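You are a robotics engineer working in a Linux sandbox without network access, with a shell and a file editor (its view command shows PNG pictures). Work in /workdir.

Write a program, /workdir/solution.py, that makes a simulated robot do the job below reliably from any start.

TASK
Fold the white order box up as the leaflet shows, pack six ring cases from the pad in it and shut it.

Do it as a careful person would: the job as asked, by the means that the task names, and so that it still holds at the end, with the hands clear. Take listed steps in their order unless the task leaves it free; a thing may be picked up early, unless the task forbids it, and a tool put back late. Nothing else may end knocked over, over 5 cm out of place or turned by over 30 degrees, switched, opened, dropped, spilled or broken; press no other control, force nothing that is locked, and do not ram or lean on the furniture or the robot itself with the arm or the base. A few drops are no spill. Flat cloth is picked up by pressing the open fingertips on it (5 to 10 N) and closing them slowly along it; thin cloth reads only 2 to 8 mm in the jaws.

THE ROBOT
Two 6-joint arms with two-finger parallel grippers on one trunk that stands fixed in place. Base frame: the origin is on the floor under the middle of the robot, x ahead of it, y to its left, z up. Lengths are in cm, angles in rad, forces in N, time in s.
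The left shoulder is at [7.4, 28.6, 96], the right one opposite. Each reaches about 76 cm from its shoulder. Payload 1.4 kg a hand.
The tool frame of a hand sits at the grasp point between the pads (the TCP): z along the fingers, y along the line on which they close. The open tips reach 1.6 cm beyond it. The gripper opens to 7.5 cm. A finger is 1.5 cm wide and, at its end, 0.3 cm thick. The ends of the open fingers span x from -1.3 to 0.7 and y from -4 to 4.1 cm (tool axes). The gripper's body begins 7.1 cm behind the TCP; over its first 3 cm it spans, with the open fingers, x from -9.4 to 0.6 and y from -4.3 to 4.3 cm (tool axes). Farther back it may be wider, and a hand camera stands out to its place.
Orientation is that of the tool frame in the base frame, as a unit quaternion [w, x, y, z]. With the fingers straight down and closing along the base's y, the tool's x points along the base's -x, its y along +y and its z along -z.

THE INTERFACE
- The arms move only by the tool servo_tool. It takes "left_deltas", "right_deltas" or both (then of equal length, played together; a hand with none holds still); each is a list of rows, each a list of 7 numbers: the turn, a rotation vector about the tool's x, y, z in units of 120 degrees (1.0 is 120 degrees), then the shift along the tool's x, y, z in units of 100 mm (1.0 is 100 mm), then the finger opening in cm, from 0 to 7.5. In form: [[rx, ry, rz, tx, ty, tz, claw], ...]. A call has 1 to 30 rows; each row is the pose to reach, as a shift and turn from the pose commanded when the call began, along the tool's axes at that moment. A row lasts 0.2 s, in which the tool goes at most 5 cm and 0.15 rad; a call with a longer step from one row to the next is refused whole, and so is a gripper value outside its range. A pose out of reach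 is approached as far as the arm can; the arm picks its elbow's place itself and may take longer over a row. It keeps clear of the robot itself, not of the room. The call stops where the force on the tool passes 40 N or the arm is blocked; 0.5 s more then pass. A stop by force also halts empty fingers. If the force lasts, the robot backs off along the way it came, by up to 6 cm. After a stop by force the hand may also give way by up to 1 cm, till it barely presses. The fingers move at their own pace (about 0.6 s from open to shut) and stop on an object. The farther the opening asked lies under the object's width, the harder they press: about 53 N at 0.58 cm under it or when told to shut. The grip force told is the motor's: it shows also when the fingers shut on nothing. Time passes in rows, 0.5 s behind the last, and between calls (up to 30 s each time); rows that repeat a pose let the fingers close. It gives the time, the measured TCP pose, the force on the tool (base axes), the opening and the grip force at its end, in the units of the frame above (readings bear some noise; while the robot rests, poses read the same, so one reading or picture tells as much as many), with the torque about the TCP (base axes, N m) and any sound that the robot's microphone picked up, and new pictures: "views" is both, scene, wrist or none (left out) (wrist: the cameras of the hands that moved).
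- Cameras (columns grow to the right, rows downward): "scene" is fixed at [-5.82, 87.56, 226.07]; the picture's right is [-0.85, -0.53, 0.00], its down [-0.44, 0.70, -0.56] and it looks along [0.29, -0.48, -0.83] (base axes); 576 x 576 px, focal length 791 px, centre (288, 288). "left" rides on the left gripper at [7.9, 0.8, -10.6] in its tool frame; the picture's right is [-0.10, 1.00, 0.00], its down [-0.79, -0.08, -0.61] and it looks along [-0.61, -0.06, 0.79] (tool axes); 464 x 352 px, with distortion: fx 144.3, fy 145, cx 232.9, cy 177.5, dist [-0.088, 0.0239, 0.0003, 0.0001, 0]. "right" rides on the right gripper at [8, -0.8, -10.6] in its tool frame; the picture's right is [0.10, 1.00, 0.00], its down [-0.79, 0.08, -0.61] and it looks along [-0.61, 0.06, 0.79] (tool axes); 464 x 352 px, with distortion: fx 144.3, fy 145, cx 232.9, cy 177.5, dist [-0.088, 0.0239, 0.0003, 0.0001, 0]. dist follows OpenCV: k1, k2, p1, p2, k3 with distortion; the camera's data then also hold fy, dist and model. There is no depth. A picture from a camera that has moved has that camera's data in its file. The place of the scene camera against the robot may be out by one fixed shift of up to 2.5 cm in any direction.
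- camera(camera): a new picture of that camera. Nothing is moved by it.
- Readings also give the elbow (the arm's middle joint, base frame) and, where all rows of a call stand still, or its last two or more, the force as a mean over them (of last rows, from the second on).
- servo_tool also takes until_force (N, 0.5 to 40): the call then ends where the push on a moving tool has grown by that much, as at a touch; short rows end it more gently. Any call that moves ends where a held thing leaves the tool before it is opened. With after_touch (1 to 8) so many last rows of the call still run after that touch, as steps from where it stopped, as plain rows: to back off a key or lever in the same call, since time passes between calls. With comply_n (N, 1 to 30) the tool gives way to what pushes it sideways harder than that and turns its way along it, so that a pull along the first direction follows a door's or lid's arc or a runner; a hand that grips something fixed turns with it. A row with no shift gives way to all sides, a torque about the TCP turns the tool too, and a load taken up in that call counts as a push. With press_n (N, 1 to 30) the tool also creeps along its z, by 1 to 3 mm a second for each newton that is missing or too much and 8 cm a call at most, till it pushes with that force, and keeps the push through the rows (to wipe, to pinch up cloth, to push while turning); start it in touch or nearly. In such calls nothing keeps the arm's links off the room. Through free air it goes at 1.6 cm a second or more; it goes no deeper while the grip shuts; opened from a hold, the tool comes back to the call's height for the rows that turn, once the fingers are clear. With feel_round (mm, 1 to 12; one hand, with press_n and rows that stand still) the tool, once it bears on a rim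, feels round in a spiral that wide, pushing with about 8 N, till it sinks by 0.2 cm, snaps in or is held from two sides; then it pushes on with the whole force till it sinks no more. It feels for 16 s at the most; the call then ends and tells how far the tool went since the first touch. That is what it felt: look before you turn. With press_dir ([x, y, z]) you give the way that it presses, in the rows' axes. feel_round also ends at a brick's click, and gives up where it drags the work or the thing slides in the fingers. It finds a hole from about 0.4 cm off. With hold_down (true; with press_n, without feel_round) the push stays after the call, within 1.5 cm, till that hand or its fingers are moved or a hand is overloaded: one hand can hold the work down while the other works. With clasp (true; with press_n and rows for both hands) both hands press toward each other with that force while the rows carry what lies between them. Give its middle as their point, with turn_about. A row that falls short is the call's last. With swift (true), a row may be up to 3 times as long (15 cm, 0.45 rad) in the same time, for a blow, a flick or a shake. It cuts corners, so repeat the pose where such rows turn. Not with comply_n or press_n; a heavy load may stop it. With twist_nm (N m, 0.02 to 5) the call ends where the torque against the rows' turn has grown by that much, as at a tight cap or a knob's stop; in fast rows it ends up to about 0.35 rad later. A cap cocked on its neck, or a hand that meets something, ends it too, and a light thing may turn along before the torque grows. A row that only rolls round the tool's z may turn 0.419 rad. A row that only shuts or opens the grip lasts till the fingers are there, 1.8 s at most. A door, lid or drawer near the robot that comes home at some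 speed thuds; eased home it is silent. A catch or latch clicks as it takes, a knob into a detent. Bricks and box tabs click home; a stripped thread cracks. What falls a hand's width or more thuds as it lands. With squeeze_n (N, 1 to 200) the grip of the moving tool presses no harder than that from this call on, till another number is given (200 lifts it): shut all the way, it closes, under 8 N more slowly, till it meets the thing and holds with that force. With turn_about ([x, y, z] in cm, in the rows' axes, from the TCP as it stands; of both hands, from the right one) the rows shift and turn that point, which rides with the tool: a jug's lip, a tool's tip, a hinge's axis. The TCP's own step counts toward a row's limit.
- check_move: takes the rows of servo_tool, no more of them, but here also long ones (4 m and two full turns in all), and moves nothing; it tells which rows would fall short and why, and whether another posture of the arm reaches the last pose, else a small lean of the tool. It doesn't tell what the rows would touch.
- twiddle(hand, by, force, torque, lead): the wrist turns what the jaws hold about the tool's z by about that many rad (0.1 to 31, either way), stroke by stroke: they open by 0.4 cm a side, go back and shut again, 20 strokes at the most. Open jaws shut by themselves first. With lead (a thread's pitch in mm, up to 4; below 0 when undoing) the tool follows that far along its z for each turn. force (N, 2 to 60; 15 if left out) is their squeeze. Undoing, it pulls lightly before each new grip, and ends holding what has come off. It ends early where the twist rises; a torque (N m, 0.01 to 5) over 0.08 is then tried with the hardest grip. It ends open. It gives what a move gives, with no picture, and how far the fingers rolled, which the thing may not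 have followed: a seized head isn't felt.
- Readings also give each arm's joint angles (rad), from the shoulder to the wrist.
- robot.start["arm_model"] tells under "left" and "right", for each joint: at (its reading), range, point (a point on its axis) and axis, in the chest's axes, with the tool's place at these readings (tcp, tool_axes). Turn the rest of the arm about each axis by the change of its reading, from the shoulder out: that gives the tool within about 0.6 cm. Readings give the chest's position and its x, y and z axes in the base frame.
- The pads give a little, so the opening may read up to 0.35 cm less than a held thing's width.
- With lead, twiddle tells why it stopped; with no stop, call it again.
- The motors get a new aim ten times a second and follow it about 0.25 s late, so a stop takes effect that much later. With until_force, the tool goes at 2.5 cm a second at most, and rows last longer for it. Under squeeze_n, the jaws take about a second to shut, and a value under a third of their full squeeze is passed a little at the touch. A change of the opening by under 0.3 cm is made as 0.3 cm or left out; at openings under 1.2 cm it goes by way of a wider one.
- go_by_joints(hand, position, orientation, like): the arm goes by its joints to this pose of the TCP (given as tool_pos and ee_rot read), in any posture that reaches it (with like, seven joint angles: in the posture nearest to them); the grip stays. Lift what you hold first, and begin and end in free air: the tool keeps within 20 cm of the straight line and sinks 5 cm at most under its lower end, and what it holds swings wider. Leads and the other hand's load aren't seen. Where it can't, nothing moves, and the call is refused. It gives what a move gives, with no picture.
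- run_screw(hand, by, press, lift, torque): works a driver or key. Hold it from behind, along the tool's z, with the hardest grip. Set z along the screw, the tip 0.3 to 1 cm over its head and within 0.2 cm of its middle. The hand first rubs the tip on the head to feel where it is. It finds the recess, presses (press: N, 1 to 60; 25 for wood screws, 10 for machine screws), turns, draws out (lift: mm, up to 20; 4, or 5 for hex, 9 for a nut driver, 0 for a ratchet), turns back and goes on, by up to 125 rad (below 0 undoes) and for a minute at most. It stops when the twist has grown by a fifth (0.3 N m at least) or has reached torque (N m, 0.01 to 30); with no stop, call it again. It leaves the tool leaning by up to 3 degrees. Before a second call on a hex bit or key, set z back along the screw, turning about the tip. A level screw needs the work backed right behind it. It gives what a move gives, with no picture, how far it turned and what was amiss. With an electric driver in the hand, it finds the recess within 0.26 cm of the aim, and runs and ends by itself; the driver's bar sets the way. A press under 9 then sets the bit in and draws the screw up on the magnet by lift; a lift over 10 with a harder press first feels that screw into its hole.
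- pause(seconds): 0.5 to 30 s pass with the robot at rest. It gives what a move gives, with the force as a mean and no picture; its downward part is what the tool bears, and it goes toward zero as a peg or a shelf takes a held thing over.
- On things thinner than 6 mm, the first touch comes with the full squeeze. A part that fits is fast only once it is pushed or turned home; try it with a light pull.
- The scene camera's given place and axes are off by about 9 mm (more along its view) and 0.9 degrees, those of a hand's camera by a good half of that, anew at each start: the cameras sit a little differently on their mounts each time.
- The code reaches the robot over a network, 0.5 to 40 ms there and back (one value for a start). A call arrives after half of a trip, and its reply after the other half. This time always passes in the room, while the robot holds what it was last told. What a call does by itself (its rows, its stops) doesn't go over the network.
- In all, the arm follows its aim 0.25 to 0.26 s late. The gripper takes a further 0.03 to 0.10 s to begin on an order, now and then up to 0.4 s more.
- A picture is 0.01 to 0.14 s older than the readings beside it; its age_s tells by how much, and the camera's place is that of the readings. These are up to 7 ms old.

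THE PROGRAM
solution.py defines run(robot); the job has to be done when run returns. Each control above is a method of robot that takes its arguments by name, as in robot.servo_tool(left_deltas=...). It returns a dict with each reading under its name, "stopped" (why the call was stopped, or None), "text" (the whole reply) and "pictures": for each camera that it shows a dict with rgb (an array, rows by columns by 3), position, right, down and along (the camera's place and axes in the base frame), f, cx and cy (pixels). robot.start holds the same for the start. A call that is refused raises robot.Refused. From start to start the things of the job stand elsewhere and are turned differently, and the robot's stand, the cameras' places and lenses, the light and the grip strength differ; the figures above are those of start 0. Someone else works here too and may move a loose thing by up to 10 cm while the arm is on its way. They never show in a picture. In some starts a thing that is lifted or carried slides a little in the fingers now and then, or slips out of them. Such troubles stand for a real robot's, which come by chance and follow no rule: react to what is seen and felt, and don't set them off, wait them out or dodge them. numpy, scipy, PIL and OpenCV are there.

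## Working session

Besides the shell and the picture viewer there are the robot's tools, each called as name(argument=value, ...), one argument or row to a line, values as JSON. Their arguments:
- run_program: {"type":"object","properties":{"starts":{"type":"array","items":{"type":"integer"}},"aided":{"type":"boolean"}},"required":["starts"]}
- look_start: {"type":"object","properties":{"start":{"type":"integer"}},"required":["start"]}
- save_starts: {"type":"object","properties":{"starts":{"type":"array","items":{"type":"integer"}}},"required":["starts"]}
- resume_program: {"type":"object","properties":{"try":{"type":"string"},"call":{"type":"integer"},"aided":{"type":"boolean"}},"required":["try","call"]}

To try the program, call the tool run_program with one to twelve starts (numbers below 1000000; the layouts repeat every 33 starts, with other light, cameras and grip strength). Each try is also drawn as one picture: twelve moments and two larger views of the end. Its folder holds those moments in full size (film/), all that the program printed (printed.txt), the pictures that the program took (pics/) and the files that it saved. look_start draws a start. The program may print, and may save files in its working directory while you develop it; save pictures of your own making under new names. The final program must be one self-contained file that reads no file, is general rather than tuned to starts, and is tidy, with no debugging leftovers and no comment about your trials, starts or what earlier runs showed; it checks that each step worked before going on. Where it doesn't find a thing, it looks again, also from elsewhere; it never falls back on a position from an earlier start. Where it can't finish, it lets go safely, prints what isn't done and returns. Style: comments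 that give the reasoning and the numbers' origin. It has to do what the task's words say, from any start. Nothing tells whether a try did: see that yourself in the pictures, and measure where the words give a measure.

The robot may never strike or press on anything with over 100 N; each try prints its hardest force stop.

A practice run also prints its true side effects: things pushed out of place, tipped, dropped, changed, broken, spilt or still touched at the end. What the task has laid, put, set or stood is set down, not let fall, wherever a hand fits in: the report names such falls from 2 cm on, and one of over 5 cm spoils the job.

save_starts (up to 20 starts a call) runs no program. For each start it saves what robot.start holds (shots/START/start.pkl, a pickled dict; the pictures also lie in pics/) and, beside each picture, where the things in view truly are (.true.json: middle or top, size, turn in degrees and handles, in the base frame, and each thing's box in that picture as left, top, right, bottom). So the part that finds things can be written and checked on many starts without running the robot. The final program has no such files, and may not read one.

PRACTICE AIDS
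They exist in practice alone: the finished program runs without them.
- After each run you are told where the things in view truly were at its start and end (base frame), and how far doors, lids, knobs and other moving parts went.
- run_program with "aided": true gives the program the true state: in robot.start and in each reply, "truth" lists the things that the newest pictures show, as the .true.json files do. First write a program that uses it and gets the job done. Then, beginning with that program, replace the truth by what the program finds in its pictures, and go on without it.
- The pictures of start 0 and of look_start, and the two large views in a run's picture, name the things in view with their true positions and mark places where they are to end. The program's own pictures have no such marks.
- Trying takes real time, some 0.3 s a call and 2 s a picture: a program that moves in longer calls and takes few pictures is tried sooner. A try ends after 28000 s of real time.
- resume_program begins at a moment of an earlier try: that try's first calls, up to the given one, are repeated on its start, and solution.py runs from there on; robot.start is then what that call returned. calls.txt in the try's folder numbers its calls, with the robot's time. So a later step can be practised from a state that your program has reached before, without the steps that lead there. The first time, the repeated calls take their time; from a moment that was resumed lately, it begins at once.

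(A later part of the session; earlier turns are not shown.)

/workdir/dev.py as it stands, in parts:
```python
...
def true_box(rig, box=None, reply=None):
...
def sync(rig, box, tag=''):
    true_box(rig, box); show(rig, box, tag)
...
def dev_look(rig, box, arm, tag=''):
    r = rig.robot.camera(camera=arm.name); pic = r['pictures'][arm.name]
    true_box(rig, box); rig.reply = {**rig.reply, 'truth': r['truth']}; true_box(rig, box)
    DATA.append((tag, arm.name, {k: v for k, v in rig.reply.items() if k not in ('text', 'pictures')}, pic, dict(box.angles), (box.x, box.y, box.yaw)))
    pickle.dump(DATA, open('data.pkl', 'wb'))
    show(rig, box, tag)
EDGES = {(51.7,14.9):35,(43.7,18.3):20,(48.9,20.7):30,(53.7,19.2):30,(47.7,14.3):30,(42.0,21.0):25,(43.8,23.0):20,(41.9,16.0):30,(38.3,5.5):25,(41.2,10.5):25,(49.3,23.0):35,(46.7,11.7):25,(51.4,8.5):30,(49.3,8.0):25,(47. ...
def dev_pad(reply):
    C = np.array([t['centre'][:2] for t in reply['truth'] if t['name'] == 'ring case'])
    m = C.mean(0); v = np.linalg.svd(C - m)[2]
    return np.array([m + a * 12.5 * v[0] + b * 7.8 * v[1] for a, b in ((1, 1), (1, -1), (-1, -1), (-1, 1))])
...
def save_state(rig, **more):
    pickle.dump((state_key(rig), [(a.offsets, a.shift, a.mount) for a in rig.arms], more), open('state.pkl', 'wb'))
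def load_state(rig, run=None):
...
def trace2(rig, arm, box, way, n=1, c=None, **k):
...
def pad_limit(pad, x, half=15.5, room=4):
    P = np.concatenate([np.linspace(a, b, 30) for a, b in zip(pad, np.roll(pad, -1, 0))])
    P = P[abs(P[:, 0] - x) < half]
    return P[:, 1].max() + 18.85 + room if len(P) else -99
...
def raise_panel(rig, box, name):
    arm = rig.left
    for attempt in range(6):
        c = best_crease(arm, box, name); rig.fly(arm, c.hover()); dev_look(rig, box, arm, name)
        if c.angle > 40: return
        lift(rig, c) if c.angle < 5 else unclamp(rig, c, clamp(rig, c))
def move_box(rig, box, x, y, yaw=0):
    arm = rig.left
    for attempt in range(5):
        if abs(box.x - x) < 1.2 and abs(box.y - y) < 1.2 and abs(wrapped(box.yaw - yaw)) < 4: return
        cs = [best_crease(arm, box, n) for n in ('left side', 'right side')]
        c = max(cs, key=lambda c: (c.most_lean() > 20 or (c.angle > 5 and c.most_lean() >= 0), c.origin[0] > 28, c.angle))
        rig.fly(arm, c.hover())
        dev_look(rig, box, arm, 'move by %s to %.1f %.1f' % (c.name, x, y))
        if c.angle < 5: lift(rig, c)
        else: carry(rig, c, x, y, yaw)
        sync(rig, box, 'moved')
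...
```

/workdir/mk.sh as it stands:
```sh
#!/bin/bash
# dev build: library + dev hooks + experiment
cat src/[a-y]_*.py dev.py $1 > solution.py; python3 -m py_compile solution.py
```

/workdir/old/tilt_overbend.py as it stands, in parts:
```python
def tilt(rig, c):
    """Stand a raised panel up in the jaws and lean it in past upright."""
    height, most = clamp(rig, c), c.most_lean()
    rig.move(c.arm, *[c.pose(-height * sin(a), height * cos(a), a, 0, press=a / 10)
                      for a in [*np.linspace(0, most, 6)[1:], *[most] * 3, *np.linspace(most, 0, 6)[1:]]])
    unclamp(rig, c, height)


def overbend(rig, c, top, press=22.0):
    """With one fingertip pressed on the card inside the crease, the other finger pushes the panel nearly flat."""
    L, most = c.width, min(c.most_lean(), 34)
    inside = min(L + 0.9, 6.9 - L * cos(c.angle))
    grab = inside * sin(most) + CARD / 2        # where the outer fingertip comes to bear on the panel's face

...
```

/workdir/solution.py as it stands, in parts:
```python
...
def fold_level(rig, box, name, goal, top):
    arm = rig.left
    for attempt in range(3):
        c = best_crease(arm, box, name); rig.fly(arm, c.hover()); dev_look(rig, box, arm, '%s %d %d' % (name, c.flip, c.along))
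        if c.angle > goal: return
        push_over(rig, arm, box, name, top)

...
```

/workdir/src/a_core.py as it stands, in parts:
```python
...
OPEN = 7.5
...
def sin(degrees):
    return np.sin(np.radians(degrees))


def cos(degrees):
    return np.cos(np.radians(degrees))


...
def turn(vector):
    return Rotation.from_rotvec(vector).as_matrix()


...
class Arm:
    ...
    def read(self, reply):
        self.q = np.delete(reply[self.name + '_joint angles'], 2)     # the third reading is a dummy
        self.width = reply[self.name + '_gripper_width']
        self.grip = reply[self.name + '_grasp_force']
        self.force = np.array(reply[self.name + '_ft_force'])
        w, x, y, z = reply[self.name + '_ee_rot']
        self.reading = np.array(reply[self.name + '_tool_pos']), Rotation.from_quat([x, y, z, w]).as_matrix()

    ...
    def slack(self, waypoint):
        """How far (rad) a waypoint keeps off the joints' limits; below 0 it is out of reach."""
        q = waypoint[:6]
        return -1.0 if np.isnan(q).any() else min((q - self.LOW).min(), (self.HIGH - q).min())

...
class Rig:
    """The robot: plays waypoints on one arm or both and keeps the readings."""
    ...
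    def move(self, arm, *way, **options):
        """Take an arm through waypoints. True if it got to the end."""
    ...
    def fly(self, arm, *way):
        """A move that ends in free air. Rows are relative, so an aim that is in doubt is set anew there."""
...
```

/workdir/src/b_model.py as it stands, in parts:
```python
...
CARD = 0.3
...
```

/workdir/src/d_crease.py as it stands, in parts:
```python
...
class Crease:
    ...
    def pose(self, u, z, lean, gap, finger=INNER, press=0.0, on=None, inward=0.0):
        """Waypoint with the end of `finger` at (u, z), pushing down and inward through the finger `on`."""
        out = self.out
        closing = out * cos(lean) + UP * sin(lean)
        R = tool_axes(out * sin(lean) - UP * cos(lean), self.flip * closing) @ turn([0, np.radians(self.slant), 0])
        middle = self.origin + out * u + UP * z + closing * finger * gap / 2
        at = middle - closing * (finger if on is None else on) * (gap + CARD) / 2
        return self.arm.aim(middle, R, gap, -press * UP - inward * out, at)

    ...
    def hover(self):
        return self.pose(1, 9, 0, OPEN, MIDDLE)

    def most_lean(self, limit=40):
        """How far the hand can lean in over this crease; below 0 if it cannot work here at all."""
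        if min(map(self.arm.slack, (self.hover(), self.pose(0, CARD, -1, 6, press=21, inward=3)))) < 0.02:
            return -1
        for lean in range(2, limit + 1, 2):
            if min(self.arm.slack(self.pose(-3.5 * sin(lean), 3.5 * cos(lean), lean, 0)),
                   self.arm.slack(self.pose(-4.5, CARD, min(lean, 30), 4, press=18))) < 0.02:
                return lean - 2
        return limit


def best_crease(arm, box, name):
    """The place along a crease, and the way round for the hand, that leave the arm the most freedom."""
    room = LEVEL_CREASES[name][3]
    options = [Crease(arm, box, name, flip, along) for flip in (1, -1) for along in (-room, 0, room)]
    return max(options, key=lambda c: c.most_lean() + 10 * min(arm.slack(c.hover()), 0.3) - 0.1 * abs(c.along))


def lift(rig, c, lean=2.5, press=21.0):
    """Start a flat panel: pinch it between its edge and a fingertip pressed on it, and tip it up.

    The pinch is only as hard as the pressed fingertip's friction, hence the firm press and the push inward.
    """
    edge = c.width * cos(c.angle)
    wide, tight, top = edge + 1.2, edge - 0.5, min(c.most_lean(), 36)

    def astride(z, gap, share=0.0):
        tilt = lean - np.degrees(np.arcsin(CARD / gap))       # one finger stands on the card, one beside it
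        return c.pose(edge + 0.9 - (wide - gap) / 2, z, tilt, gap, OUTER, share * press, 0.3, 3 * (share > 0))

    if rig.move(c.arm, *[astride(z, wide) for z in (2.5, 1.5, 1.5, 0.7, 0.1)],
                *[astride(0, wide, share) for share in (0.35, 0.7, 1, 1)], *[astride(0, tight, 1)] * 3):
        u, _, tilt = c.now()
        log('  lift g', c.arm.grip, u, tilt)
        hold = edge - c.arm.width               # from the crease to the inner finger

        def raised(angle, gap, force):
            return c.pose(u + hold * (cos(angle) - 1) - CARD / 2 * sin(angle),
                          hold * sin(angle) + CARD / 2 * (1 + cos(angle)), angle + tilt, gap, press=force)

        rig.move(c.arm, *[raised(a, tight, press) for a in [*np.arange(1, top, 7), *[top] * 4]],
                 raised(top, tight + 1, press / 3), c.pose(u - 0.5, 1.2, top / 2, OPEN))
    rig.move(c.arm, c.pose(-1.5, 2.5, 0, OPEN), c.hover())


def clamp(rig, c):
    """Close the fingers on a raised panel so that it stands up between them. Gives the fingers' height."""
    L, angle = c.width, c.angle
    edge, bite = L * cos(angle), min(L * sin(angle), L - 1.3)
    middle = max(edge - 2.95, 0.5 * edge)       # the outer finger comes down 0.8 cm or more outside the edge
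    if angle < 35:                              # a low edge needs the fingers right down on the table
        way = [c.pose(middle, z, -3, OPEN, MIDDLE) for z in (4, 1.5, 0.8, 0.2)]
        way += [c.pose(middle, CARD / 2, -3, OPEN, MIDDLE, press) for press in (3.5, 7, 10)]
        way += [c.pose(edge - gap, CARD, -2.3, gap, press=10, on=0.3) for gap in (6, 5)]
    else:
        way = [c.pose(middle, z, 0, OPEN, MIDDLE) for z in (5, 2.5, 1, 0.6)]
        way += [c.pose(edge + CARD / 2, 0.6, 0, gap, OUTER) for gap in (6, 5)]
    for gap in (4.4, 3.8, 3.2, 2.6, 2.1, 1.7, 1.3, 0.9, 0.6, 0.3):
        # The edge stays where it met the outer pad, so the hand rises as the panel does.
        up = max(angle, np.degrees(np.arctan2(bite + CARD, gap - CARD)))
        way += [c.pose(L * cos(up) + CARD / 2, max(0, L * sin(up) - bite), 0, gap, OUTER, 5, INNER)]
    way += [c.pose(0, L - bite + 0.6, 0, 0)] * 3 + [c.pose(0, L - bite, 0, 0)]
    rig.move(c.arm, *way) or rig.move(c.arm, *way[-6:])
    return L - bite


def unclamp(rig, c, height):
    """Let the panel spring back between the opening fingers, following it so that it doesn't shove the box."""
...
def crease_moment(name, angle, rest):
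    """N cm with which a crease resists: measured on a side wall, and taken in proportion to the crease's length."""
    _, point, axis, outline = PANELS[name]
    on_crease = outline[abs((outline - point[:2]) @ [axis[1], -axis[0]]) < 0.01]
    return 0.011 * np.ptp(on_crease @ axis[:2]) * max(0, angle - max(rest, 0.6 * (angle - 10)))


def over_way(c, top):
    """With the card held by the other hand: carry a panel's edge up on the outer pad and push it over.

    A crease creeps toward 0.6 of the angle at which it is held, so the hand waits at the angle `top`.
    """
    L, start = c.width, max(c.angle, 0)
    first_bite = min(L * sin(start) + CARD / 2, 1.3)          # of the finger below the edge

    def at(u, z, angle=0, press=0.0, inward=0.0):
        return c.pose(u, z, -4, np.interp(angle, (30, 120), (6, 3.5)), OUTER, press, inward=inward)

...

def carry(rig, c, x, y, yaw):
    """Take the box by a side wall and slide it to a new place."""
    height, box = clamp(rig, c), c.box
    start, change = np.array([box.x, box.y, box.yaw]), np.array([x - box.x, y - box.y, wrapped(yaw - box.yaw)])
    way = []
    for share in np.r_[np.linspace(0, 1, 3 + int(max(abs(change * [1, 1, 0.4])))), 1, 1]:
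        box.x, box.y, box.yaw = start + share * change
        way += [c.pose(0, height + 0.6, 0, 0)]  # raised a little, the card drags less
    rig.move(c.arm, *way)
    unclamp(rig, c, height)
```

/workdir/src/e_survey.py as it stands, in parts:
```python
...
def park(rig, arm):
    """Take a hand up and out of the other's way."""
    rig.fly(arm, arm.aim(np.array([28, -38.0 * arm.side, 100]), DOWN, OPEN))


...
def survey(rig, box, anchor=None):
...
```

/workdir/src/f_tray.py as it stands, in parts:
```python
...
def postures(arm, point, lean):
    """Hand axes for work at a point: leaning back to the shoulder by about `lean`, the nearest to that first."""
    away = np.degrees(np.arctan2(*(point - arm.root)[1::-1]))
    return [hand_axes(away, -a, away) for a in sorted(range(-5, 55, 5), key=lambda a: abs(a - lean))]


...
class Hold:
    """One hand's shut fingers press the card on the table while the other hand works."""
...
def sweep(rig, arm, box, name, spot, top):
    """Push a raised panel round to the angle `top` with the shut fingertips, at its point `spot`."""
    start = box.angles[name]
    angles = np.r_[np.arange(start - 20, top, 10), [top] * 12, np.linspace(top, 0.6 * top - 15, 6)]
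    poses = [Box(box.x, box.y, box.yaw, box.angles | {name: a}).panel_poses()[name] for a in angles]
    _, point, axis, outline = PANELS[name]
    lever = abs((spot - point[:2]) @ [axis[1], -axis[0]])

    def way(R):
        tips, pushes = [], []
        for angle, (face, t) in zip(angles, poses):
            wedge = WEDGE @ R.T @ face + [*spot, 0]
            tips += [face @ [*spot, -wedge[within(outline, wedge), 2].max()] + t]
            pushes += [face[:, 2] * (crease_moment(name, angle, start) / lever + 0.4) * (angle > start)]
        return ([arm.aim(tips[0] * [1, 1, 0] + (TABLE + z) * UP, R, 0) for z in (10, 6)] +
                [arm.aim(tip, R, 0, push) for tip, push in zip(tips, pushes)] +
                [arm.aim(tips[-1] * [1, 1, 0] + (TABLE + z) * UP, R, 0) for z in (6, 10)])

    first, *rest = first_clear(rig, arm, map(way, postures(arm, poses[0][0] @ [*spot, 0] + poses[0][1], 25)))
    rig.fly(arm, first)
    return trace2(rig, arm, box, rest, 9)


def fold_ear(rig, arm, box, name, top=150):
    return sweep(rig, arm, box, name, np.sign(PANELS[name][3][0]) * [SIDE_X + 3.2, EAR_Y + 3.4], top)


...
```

```bash
cd /workdir
python3 - <<'EOF'
s=open('src/d_crease.py').read()
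a=s.index('def over_way('); b=s.index('def carry')
open('old/over_way.py','w').write(s[a:b])
s=s[:a]+'''def tilt(rig, c):
    """Stand a raised panel up in the jaws and lean it in past upright.

    A crease creeps toward 0.57 of the angle at which it is held, so the hand waits there.
    """
    height, most = clamp(rig, c), c.most_lean(58)
    rig.move(c.arm, *[c.pose(-height * sin(a), height * cos(a), a, 0, press=a / 15)
                      for a in [*np.linspace(0, most, 7)[1:], *[most] * 12, *np.linspace(most, 0, 7)[1:]]])
    c.box.angles[c.name] = max(c.angle, 0.55 * (90 + most))
    unclamp(rig, c, height)


'''+s[b:]
s=s.replace("return 0.011 * np.ptp(on_crease @ axis[:2]) * max(0, angle - max(rest, 0.6 * (angle - 10)))","return 0.018 * np.ptp(on_crease @ axis[:2]) * max(0, angle - max(rest, 0.57 * (angle - 10)))")
s=s.replace("turn([0, np.radians(self.slant), 0])","turn([0, -np.radians(self.slant), 0])")
s=s.replace("min(c.most_lean(), 36)","c.most_lean(50)")
s=s.replace("""            if min(self.arm.slack(self.pose(-3.5 * sin(lean), 3.5 * cos(lean), lean, 0)),
                   self.arm.slack(self.pose(-4.5, CARD, min(lean, 30), 4, press=18))) < 0.02:""","""            if min(self.arm.slack(self.pose(-1.5 * sin(lean), 1.5 * cos(lean), lean, 0, press=4)),
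                   self.arm.slack(self.pose(0, CARD, lean, 4.5, press=21))) < 0.02:""")
s=s.replace("key=lambda c: c.most_lean() +","key=lambda c: c.most_lean(58) +")
s=s.replace("""    rig.move(c.arm, *way)
    unclamp(rig, c, height)
""","""    rig.move(c.arm, *way)
    unclamp(rig, c, height)
""")
s=s.replace("    rig.move(c.arm, c.pose(-1.5, 2.5, 0, OPEN), c.hover())","    rig.fly(c.arm, c.pose(-1.5, 2.5, 0, OPEN), c.hover())")
open('src/d_crease.py','w').write(s)
s=open('dev.py').read()
s=s.replace("        if c.angle < 5: lift(rig, c)\n        else: carry","        if c.angle < 18: lift(rig, c)\n        else: carry").replace("for attempt in range(5):\n        if abs(box.x","for attempt in range(6):\n        if abs(box.x")
s+='''def fold_level(rig, box, name, goal):
    arm = rig.left; tilted = 0
    for attempt in range(7):
        c = best_crease(arm, box, name); rig.fly(arm, c.hover()); dev_look(rig, box, arm, '%s %d %d lean %d' % (name, c.flip, c.along, c.most_lean(58)))
        if c.angle > goal or tilted == 2: return
        if c.angle < 18: lift(rig, c)
        elif c.angle < 40: unclamp(rig, c, clamp(rig, c))
        else: tilt(rig, c); tilted += 1
'''
open('dev.py','w').write(s)
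s=open('src/f_tray.py').read()
s=s.replace("return trace2(rig, arm, box, rest, 9)","return trace2(rig, arm, box, rest, 30)")
open('src/f_tray.py','w').write(s)
EOF
cat > exp20.py <<'EOF'

def run(robot):
    rig = Rig(robot); box = true_box(rig); L, R = rig.left, rig.right
    edge = EDGES.get((box.x, box.y), 30); pad = dev_pad(robot.start)
    if load_state(rig) is None: survey(rig, box, np.array([box.x, box.y, box.yaw]))
    save_state(rig, edge=edge, pad=pad)
    park(rig, R)
    x = max(40, edge + 6); y = max(14, pad_limit(pad, x))
    move_box(rig, box, x, y)
    fold_level(rig, box, 'left side', 68)
    fold_level(rig, box, 'right side', 78)
    move_box(rig, box, x, y)
    spot = box.at(max(-4, edge + 3 - box.x), -16, CARD)
    park(rig, L)
    with Hold(rig, R, spot, postures(R, spot, 30), 18):
        for name in ('left back ear', 'right back ear', 'right front ear'):
            fold_ear(rig, L, box, name); dev_look(rig, box, L, name)
        park(rig, L)
    park(rig, R)
    with Hold(rig, L, box.at(0, 14, CARD), postures(L, box.at(0, 14), 0), 18):
        fold_ear(rig, R, box, 'left front ear'); dev_look(rig, box, R, 'left front ear')
        park(rig, R)
    sync(rig, box, 'end')
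EOF
./mk.sh exp20.py; POSE=41,14.2,0,50 python3 mock.py 0; grep lean tmp/mock/log.txt | cut -c1-50 | uniq | sed -n '1p;$p'; POSE=39.5,28,0,60 python3 mock.py 6;  grep lean tmp/mock/log.txt | cut -c1-50 | sed -n '1p;$p'
```

```text
0 calls 62 t 172.8
left side 1 -5 lean 58 t 4.0 box 41.0 14.2 0.0 ls=
right side 1 0 lean 58 t 96.1 box 41.0 14.2 0.0 ls
6 calls 127 t 316.9
left side 1 0 lean 48 t 58.8 box 39.5 28.0 0.0  ?f
right side -1 0 lean 58 t 180.6 box 39.5 28.0 0.0 
```

run_program(
  starts=[11,6],
  aided=true,
)

```text
start 11: the program ran to its end; ended at 189 s after 93 calls; force stops 0; side effects: none; picture: runs/052_start11/film.png
truly, at the start (base frame, cm): white order box middle [46.7, 11.7, 75.1], turned 11.0 degrees; ring case middle [47.0, -24.7, 76.9], turned -17.0 degrees; white order box inside top [46.6, 11.8, 75.3], turned 11.0 degrees; ring case middle [44.4, -32.8, 76.9], turned -22.0 degrees; ring case middle [49.6, -16.6, 76.9], turned -14.0 degrees; ring case middle [42.0, -14.2, 76.9], turned -21.0 degrees; ring case middle [36.8, -30.4, 76.9], turned -15.0 degrees; ring case middle [39.4, -22.3, 76.9], turned -13.0 degrees; white order box left front ear middle [36.4, -1.3, 75.1], turned to -0.0 degrees (shut 90.0, open 0.0); white order box left side middle [34.3, 9.2, 75.1], turned to 0.0 degrees (shut 90.0, open 0.0); white order box left back ear middle [32.2, 19.6, 75.1], turned to 0.0 degrees (shut 90.0, open 0.0); white order box front wall middle [48.7, 1.3, 75.1], turned to -0.0 degrees (shut 90.0, open 0.0); white order box wall top middle [49.3, -1.5, 75.1], turned to 0.0 degrees (shut 90.0, open 0.0); white order box inner wall middle [49.8, -4.2, 75.1], turned to 0.0 degrees (shut 90.0, open 0.0);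 pad middle [43.2, -23.5, 75.3], turned -18.0 degrees; white order box back wall middle [44.6, 22.1, 75.1], turned to -0.0 degrees (shut 90.0, open 0.0)
truly, at the end (base frame, cm): white order box middle [38.6, 14.5, 75.2], turned 3.0 degrees; ring case middle [47.0, -24.7, 76.9], turned -17.0 degrees; white order box inside top [38.6, 14.6, 75.3], turned 3.0 degrees; ring case middle [44.4, -32.8, 76.9], turned -22.0 degrees; ring case middle [49.6, -16.6, 76.9], turned -14.0 degrees; ring case middle [42.0, -14.2, 76.9], turned -21.0 degrees; ring case middle [36.8, -30.4, 76.9], turned -15.0 degrees; ring case middle [39.4, -22.3, 76.9], turned -13.0 degrees; white order box back wall middle [38.1, 25.1, 75.2], turned to -0.1 degrees (shut 90.0, open 0.0); white order box left back ear middle [29.7, 22.3, 78.4], turned to 80.9 degrees (shut 90.0, open 0.0); white order box lid middle [37.6, 35.2, 75.1], turned to 0.1 degrees (shut 90.0, open 0.0); white order box right back ear middle [48.4, 25.5, 77.6], turned to 5.9 degrees (shut 90.0, open 0.0); white order box left lid wing middle [26.0, 34.9, 75.2], turned to 0.4 degrees (shut 90.0, open 0.0); white order box right lid wing middle [49.1, 36.1, 75.2], turned to 1.2 degrees (shut 90.0, open 0.0); white order box left side middle [27.6, 13.9, 77.5], turned to 69.0 degrees (shut 90.0, open 0.0); white order box lid flap middle [37.1, 44.8, 75.2], turned to 0.1 degrees (shut 90.0, open 0.0)
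truly, parts that move: white order box left front ear turns from 90 (shut) to 0 (open) degrees: -0 at the start, -0 to 31.4 on the way, 23.5 at the end; white order box left side turns from 90 (shut) to 0 (open) degrees: 0 at the start, 0 to 105.5 on the way, 69 at the end; white order box left back ear turns from 90 (shut) to 0 (open) degrees: 0 at the start, 0 to 146 on the way, 80.9 at the end; white order box front wall turns from 90 (shut) to 0 (open) degrees: -0 at the start, -1.1 to 0.8 on the way, 0 at the end; white order box wall top turns from 90 (shut) to 0 (open) degrees: 0 at the start, -0.4 to 0.4 on the way, 0.4 at the end; white order box inner wall turns from 90 (shut) to 0 (open) degrees: 0 at the start, 0 to 0.8 on the way, 0.7 at the end; white order box back wall turns from 90 (shut) to 0 (open) degrees: -0 at the start, -1.5 to 0.3 on the way, -0.1 at the end; white order box left lid wing turns from 90 (shut) to 0 (open) degrees: 0 at the start, 0 to 0.4 on the way, 0.4 at the end

start 6: the program ran to its end; ended at 216 s after 106 calls; force stops 4, the hardest at 40 N; side effects: none; picture: runs/052_start6/film.png
truly, at the start (base frame, cm): white order box middle [43.8, 23.0, 75.1], turned -12.0 degrees; ring case middle [35.3, -8.8, 76.9], turned 77.0 degrees; white order box inside top [43.8, 23.2, 75.3], turned -12.0 degrees; ring case middle [36.6, -0.9, 76.9], turned 84.0 degrees; ring case middle [45.0, -2.3, 76.9], turned 81.0 degrees; ring case middle [52.0, -11.6, 76.9], turned 83.0 degrees; ring case middle [53.3, -3.7, 76.9], turned 76.0 degrees; ring case middle [43.6, -10.2, 76.9], turned 85.0 degrees; locating pin middle [28.0, -58.5, 76.6], turned -90.0 degrees; mould clamp middle [40.5, -45.0, 78.8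], turned -90.0 degrees; spacer middle [32.2, -59.5, 76.7], turned -90.0 degrees; thumb nut middle [36.7, -59.5, 77.0], turned -90.0 degrees; pink mould half middle [32.5, -30.0, 75.8], turned -84.0 degrees; locating pin middle [28.0, -62.5, 76.6], turned -90.0 degrees; white order box left front ear middle [29.3, 15.0, 75.1], turned to -0.0 degrees (shut 90.0, open 0.0); fittings board middle [32.5, -62.5, 75.6], turned -90.0 degrees
truly, at the end (base frame, cm): white order box middle [38.5, 26.6, 75.2], turned 5.0 degrees; ring case middle [35.3, -8.8, 76.9], turned 77.0 degrees; white order box inside top [38.5, 26.8, 75.3], turned 5.0 degrees; ring case middle [36.6, -0.9, 76.9], turned 84.0 degrees; ring case middle [45.0, -2.3, 76.9], turned 81.0 degrees; ring case middle [52.0, -11.6, 76.9], turned 83.0 degrees; ring case middle [53.3, -3.7, 76.9], turned 76.0 degrees; ring case middle [43.6, -10.2, 76.9], turned 85.0 degrees; white order box back wall middle [37.6, 37.2, 75.2], turned to -0.1 degrees (shut 90.0, open 0.0); white order box left back ear middle [29.7, 33.8, 78.3], turned to 87.0 degrees (shut 90.0, open 0.0); white order box lid middle [36.7, 47.2, 75.1], turned to 0.1 degrees (shut 90.0, open 0.0); white order box right back ear middle [48.0, 38.0, 77.6], turned to 2.0 degrees (shut 90.0, open 0.0); white order box left lid wing middle [25.1, 46.6, 75.2], turned to 1.1 degrees (shut 90.0, open 0.0); white order box right lid wing middle [48.2, 48.6, 75.2], turned to 0.8 degrees (shut 90.0, open 0.0); white order box left side middle [27.7, 25.7, 77.5], turned to 74.2 degrees (shut 90.0, open 0.0); white order box right side middle [49.0, 27.5, 77.6], turned to 79.2 degrees (shut 90.0, open 0.0)
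truly, parts that move: white order box left front ear turns from 90 (shut) to 0 (open) degrees: -0 at the start, -1.3 to 1.5 on the way, 1.3 at the end; white order box left side turns from 90 (shut) to 0 (open) degrees: 0 at the start, 0 to 89.1 on the way, 74.2 at the end; white order box front wall turns from 90 (shut) to 0 (open) degrees: -0 at the start, -1.3 to 1.1 on the way, 0 at the end; white order box wall top turns from 90 (shut) to 0 (open) degrees: 0 at the start, -0.5 to 0.3 on the way, 0.3 at the end; white order box inner wall turns from 90 (shut) to 0 (open) degrees: 0 at the start, -0.1 to 0.8 on the way, 0.6 at the end; white order box left back ear turns from 90 (shut) to 0 (open) degrees: 0 at the start, -1.2 to 156.4 on the way, 87 at the end; white order box back wall turns from 90 (shut) to 0 (open) degrees: -0 at the start, -0.3 to 0.8 on the way, -0.1 at the end; white order box left lid wing turns from 90 (shut) to 0 (open) degrees: 0 at the start, 0 to 1.2 on the way, 1.1 at the end
```

```bash
cd /workdir && for s in 11 6; do cat runs/052_start$s/log.txt | sed 's/?.*//' | cut -c1-200; done
```

```text
state from /workdir/runs/041_start11/state.pkl
move by left side to 40.0 14.0 t 3.8 box 46.7 11.7 11.0  
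  lift g 14.8 -0.06 -2.14
moved t 12.4 box 47.0 11.7 11.0 ls=14 
move by left side to 40.0 14.0 t 13.2 box 47.0 11.7 11.0 ls=14 
  lift g 16.4 -0.13 -2.71
moved t 21.3 box 47.4 11.8 11.0 ls=22 
move by left side to 40.0 14.0 t 22.1 box 47.4 11.8 11.0 ls=22 
moved t 33.0 box 41.4 14.0 1.0 ls=39 
move by left side to 40.0 14.0 t 38.4 box 41.4 14.0 1.0 ls=39 
moved t 47.3 box 39.6 14.4 0.0 ls=48 
left side 1 -5 lean 54 t 48.1 box 39.6 14.4 0.0 ls=48 
left side 1 -5 lean 54 t 64.0 box 39.9 14.4 1.0 ls=69 
right side 1 0 lean 58 t 69.3 box 39.9 14.4 1.0 ls=69 
  lift g 14.9 -0.25 -2.46
right side 1 0 lean 58 t 79.1 box 39.7 14.3 0.0 ls=69 rs=19 
right side 1 0 lean 58 t 88.0 box 40.4 14.4 0.0 ls=69 rs=44 
right side 1 5 lean 58 t 104.7 box 39.9 14.2 0.0 ls=69 rs=76 
right side 1 0 lean 58 t 121.2 box 39.5 14.1 0.0 ls=69 rs=79 
left back ear t 140.2 box 39.5 14.1 0.0 ls=57 lbe=81 rs=79 
right back ear t 150.8 box 39.5 14.1 0.0 ls=57 lbe=81 rs=79 rbe=6 
right front ear t 161.2 box 38.6 14.5 3.0 ls=57 lbe=81 rs=80 rfe=5 rbe=6 
left front ear t 184.5 box 38.6 14.5 3.0 ls=69 lfe=24 lbe=81 rs=80 rfe=5 rbe=6 
end t 189.2 box 38.6 14.5 3.0 ls=69 lfe=24 lbe=81 rs=79 rfe=5 rbe=6 
state from /workdir/runs/043_start6/state.pkl
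move by left side to 40.0 26.4 t 4.5 box 43.8 23.0 -12.0  
   STOP stopped in row 12 (left hand): the force on the tool passed its limit at 40 N (the readings are from after the stop); the commanded pose is now the measured one
   resync left [-0.01  0.02  0.01 -0.03 -0.01 -0.01] [-0.01  0.01  0.   -0.01 -0.   -0.  ] 9.2
moved t 9.2 box 44.3 23.0 -11.0  
move by left side to 40.0 26.4 t 14.5 box 44.3 23.0 -11.0  
  lift g 14.0 -0.0 -2.24
moved t 22.9 box 44.7 23.0 -11.0 ls=12 
move by left side to 40.0 26.4 t 23.8 box 44.7 23.0 -11.0 ls=12 
  lift g 15.9 -0.06 -2.42
moved t 32.6 box 44.9 23.0 -11.0 ls=20 
move by left side to 40.0 26.4 t 33.5 box 44.9 23.0 -11.0 ls=20 
moved t 43.8 box 39.5 26.2 1.0 ls=44 
left side 1 0 lean 48 t 44.7 box 39.5 26.2 1.0 ls=44 
left side 1 0 lean 48 t 58.6 box 39.7 26.4 1.0 ls=74 
right side -1 0 lean 58 t 60.7 box 39.7 26.4 1.0 ls=74 
   STOP stopped in row 13 (left hand): the force on the tool passed its limit at 40 N (the readings are from after the stop); the commanded pose is now the measured one
   resync left [ 0.    0.    0.03 -0.01  0.01 -0.  ] [-0.  0.  0. -0.  0. -0.] 65.8
right side -1 0 lean 58 t 66.7 box 38.9 26.4 1.0 ls=74 
   STOP stopped in row 13 (left hand): the force on the tool passed its limit at 40 N (the readings are from after the stop); the commanded pose is now the measured one
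   resync left [ 0.    0.01  0.    0.    0.01 -0.  ] [ 0.    0.    0.   -0.    0.01 -0.  ] 71.8
right side 1 0 lean 58 t 77.1 box 38.2 26.5 0.0 ls=74 
   STOP stopped in row 13 (left hand): the force on the tool passed its limit at 40 N (the readings are from after the stop); the commanded pose is now the measured one
   resync left [-0.01  0.01  0.01 -0.   -0.01 -0.  ] [-0.    0.    0.01 -0.   -0.    0.  ] 82.3
right side 1 0 lean 58 t 83.2 box 37.7 26.5 0.0 ls=74 
  lift g 12.3 -0.49 -3.27
right side 1 0 lean 58 t 93.3 box 37.5 26.5 0.0 ls=74 rs=21 
right side 1 0 lean 58 t 102.3 box 38.1 26.4 0.0 ls=73 rs=45 
right side 1 0 lean 58 t 118.9 box 37.8 26.3 0.0 ls=73 rs=76 
move by right side to 40.0 26.4 t 135.6 box 37.6 26.2 1.0 ls=73 rs=79 
moved t 144.7 box 39.7 26.0 1.0 ls=73 rs=79 
left back ear t 164.5 box 39.7 26.0 1.0 ls=59 lbe=87 rs=79 
right back ear t 175.3 box 39.4 26.1 2.0 ls=59 lbe=87 rs=79 rbe=2 
right front ear t 185.9 box 38.5 26.6 5.0 ls=59 lbe=87 rs=79 rfe=6 rbe=2 
left front ear t 210.8 box 38.5 26.6 5.0 ls=74 lbe=87 rs=79 rfe=6 rbe=2 
end t 216.3 box 38.5 26.6 5.0 ls=74 lbe=87 rs=79 rfe=6 rbe=2 
```

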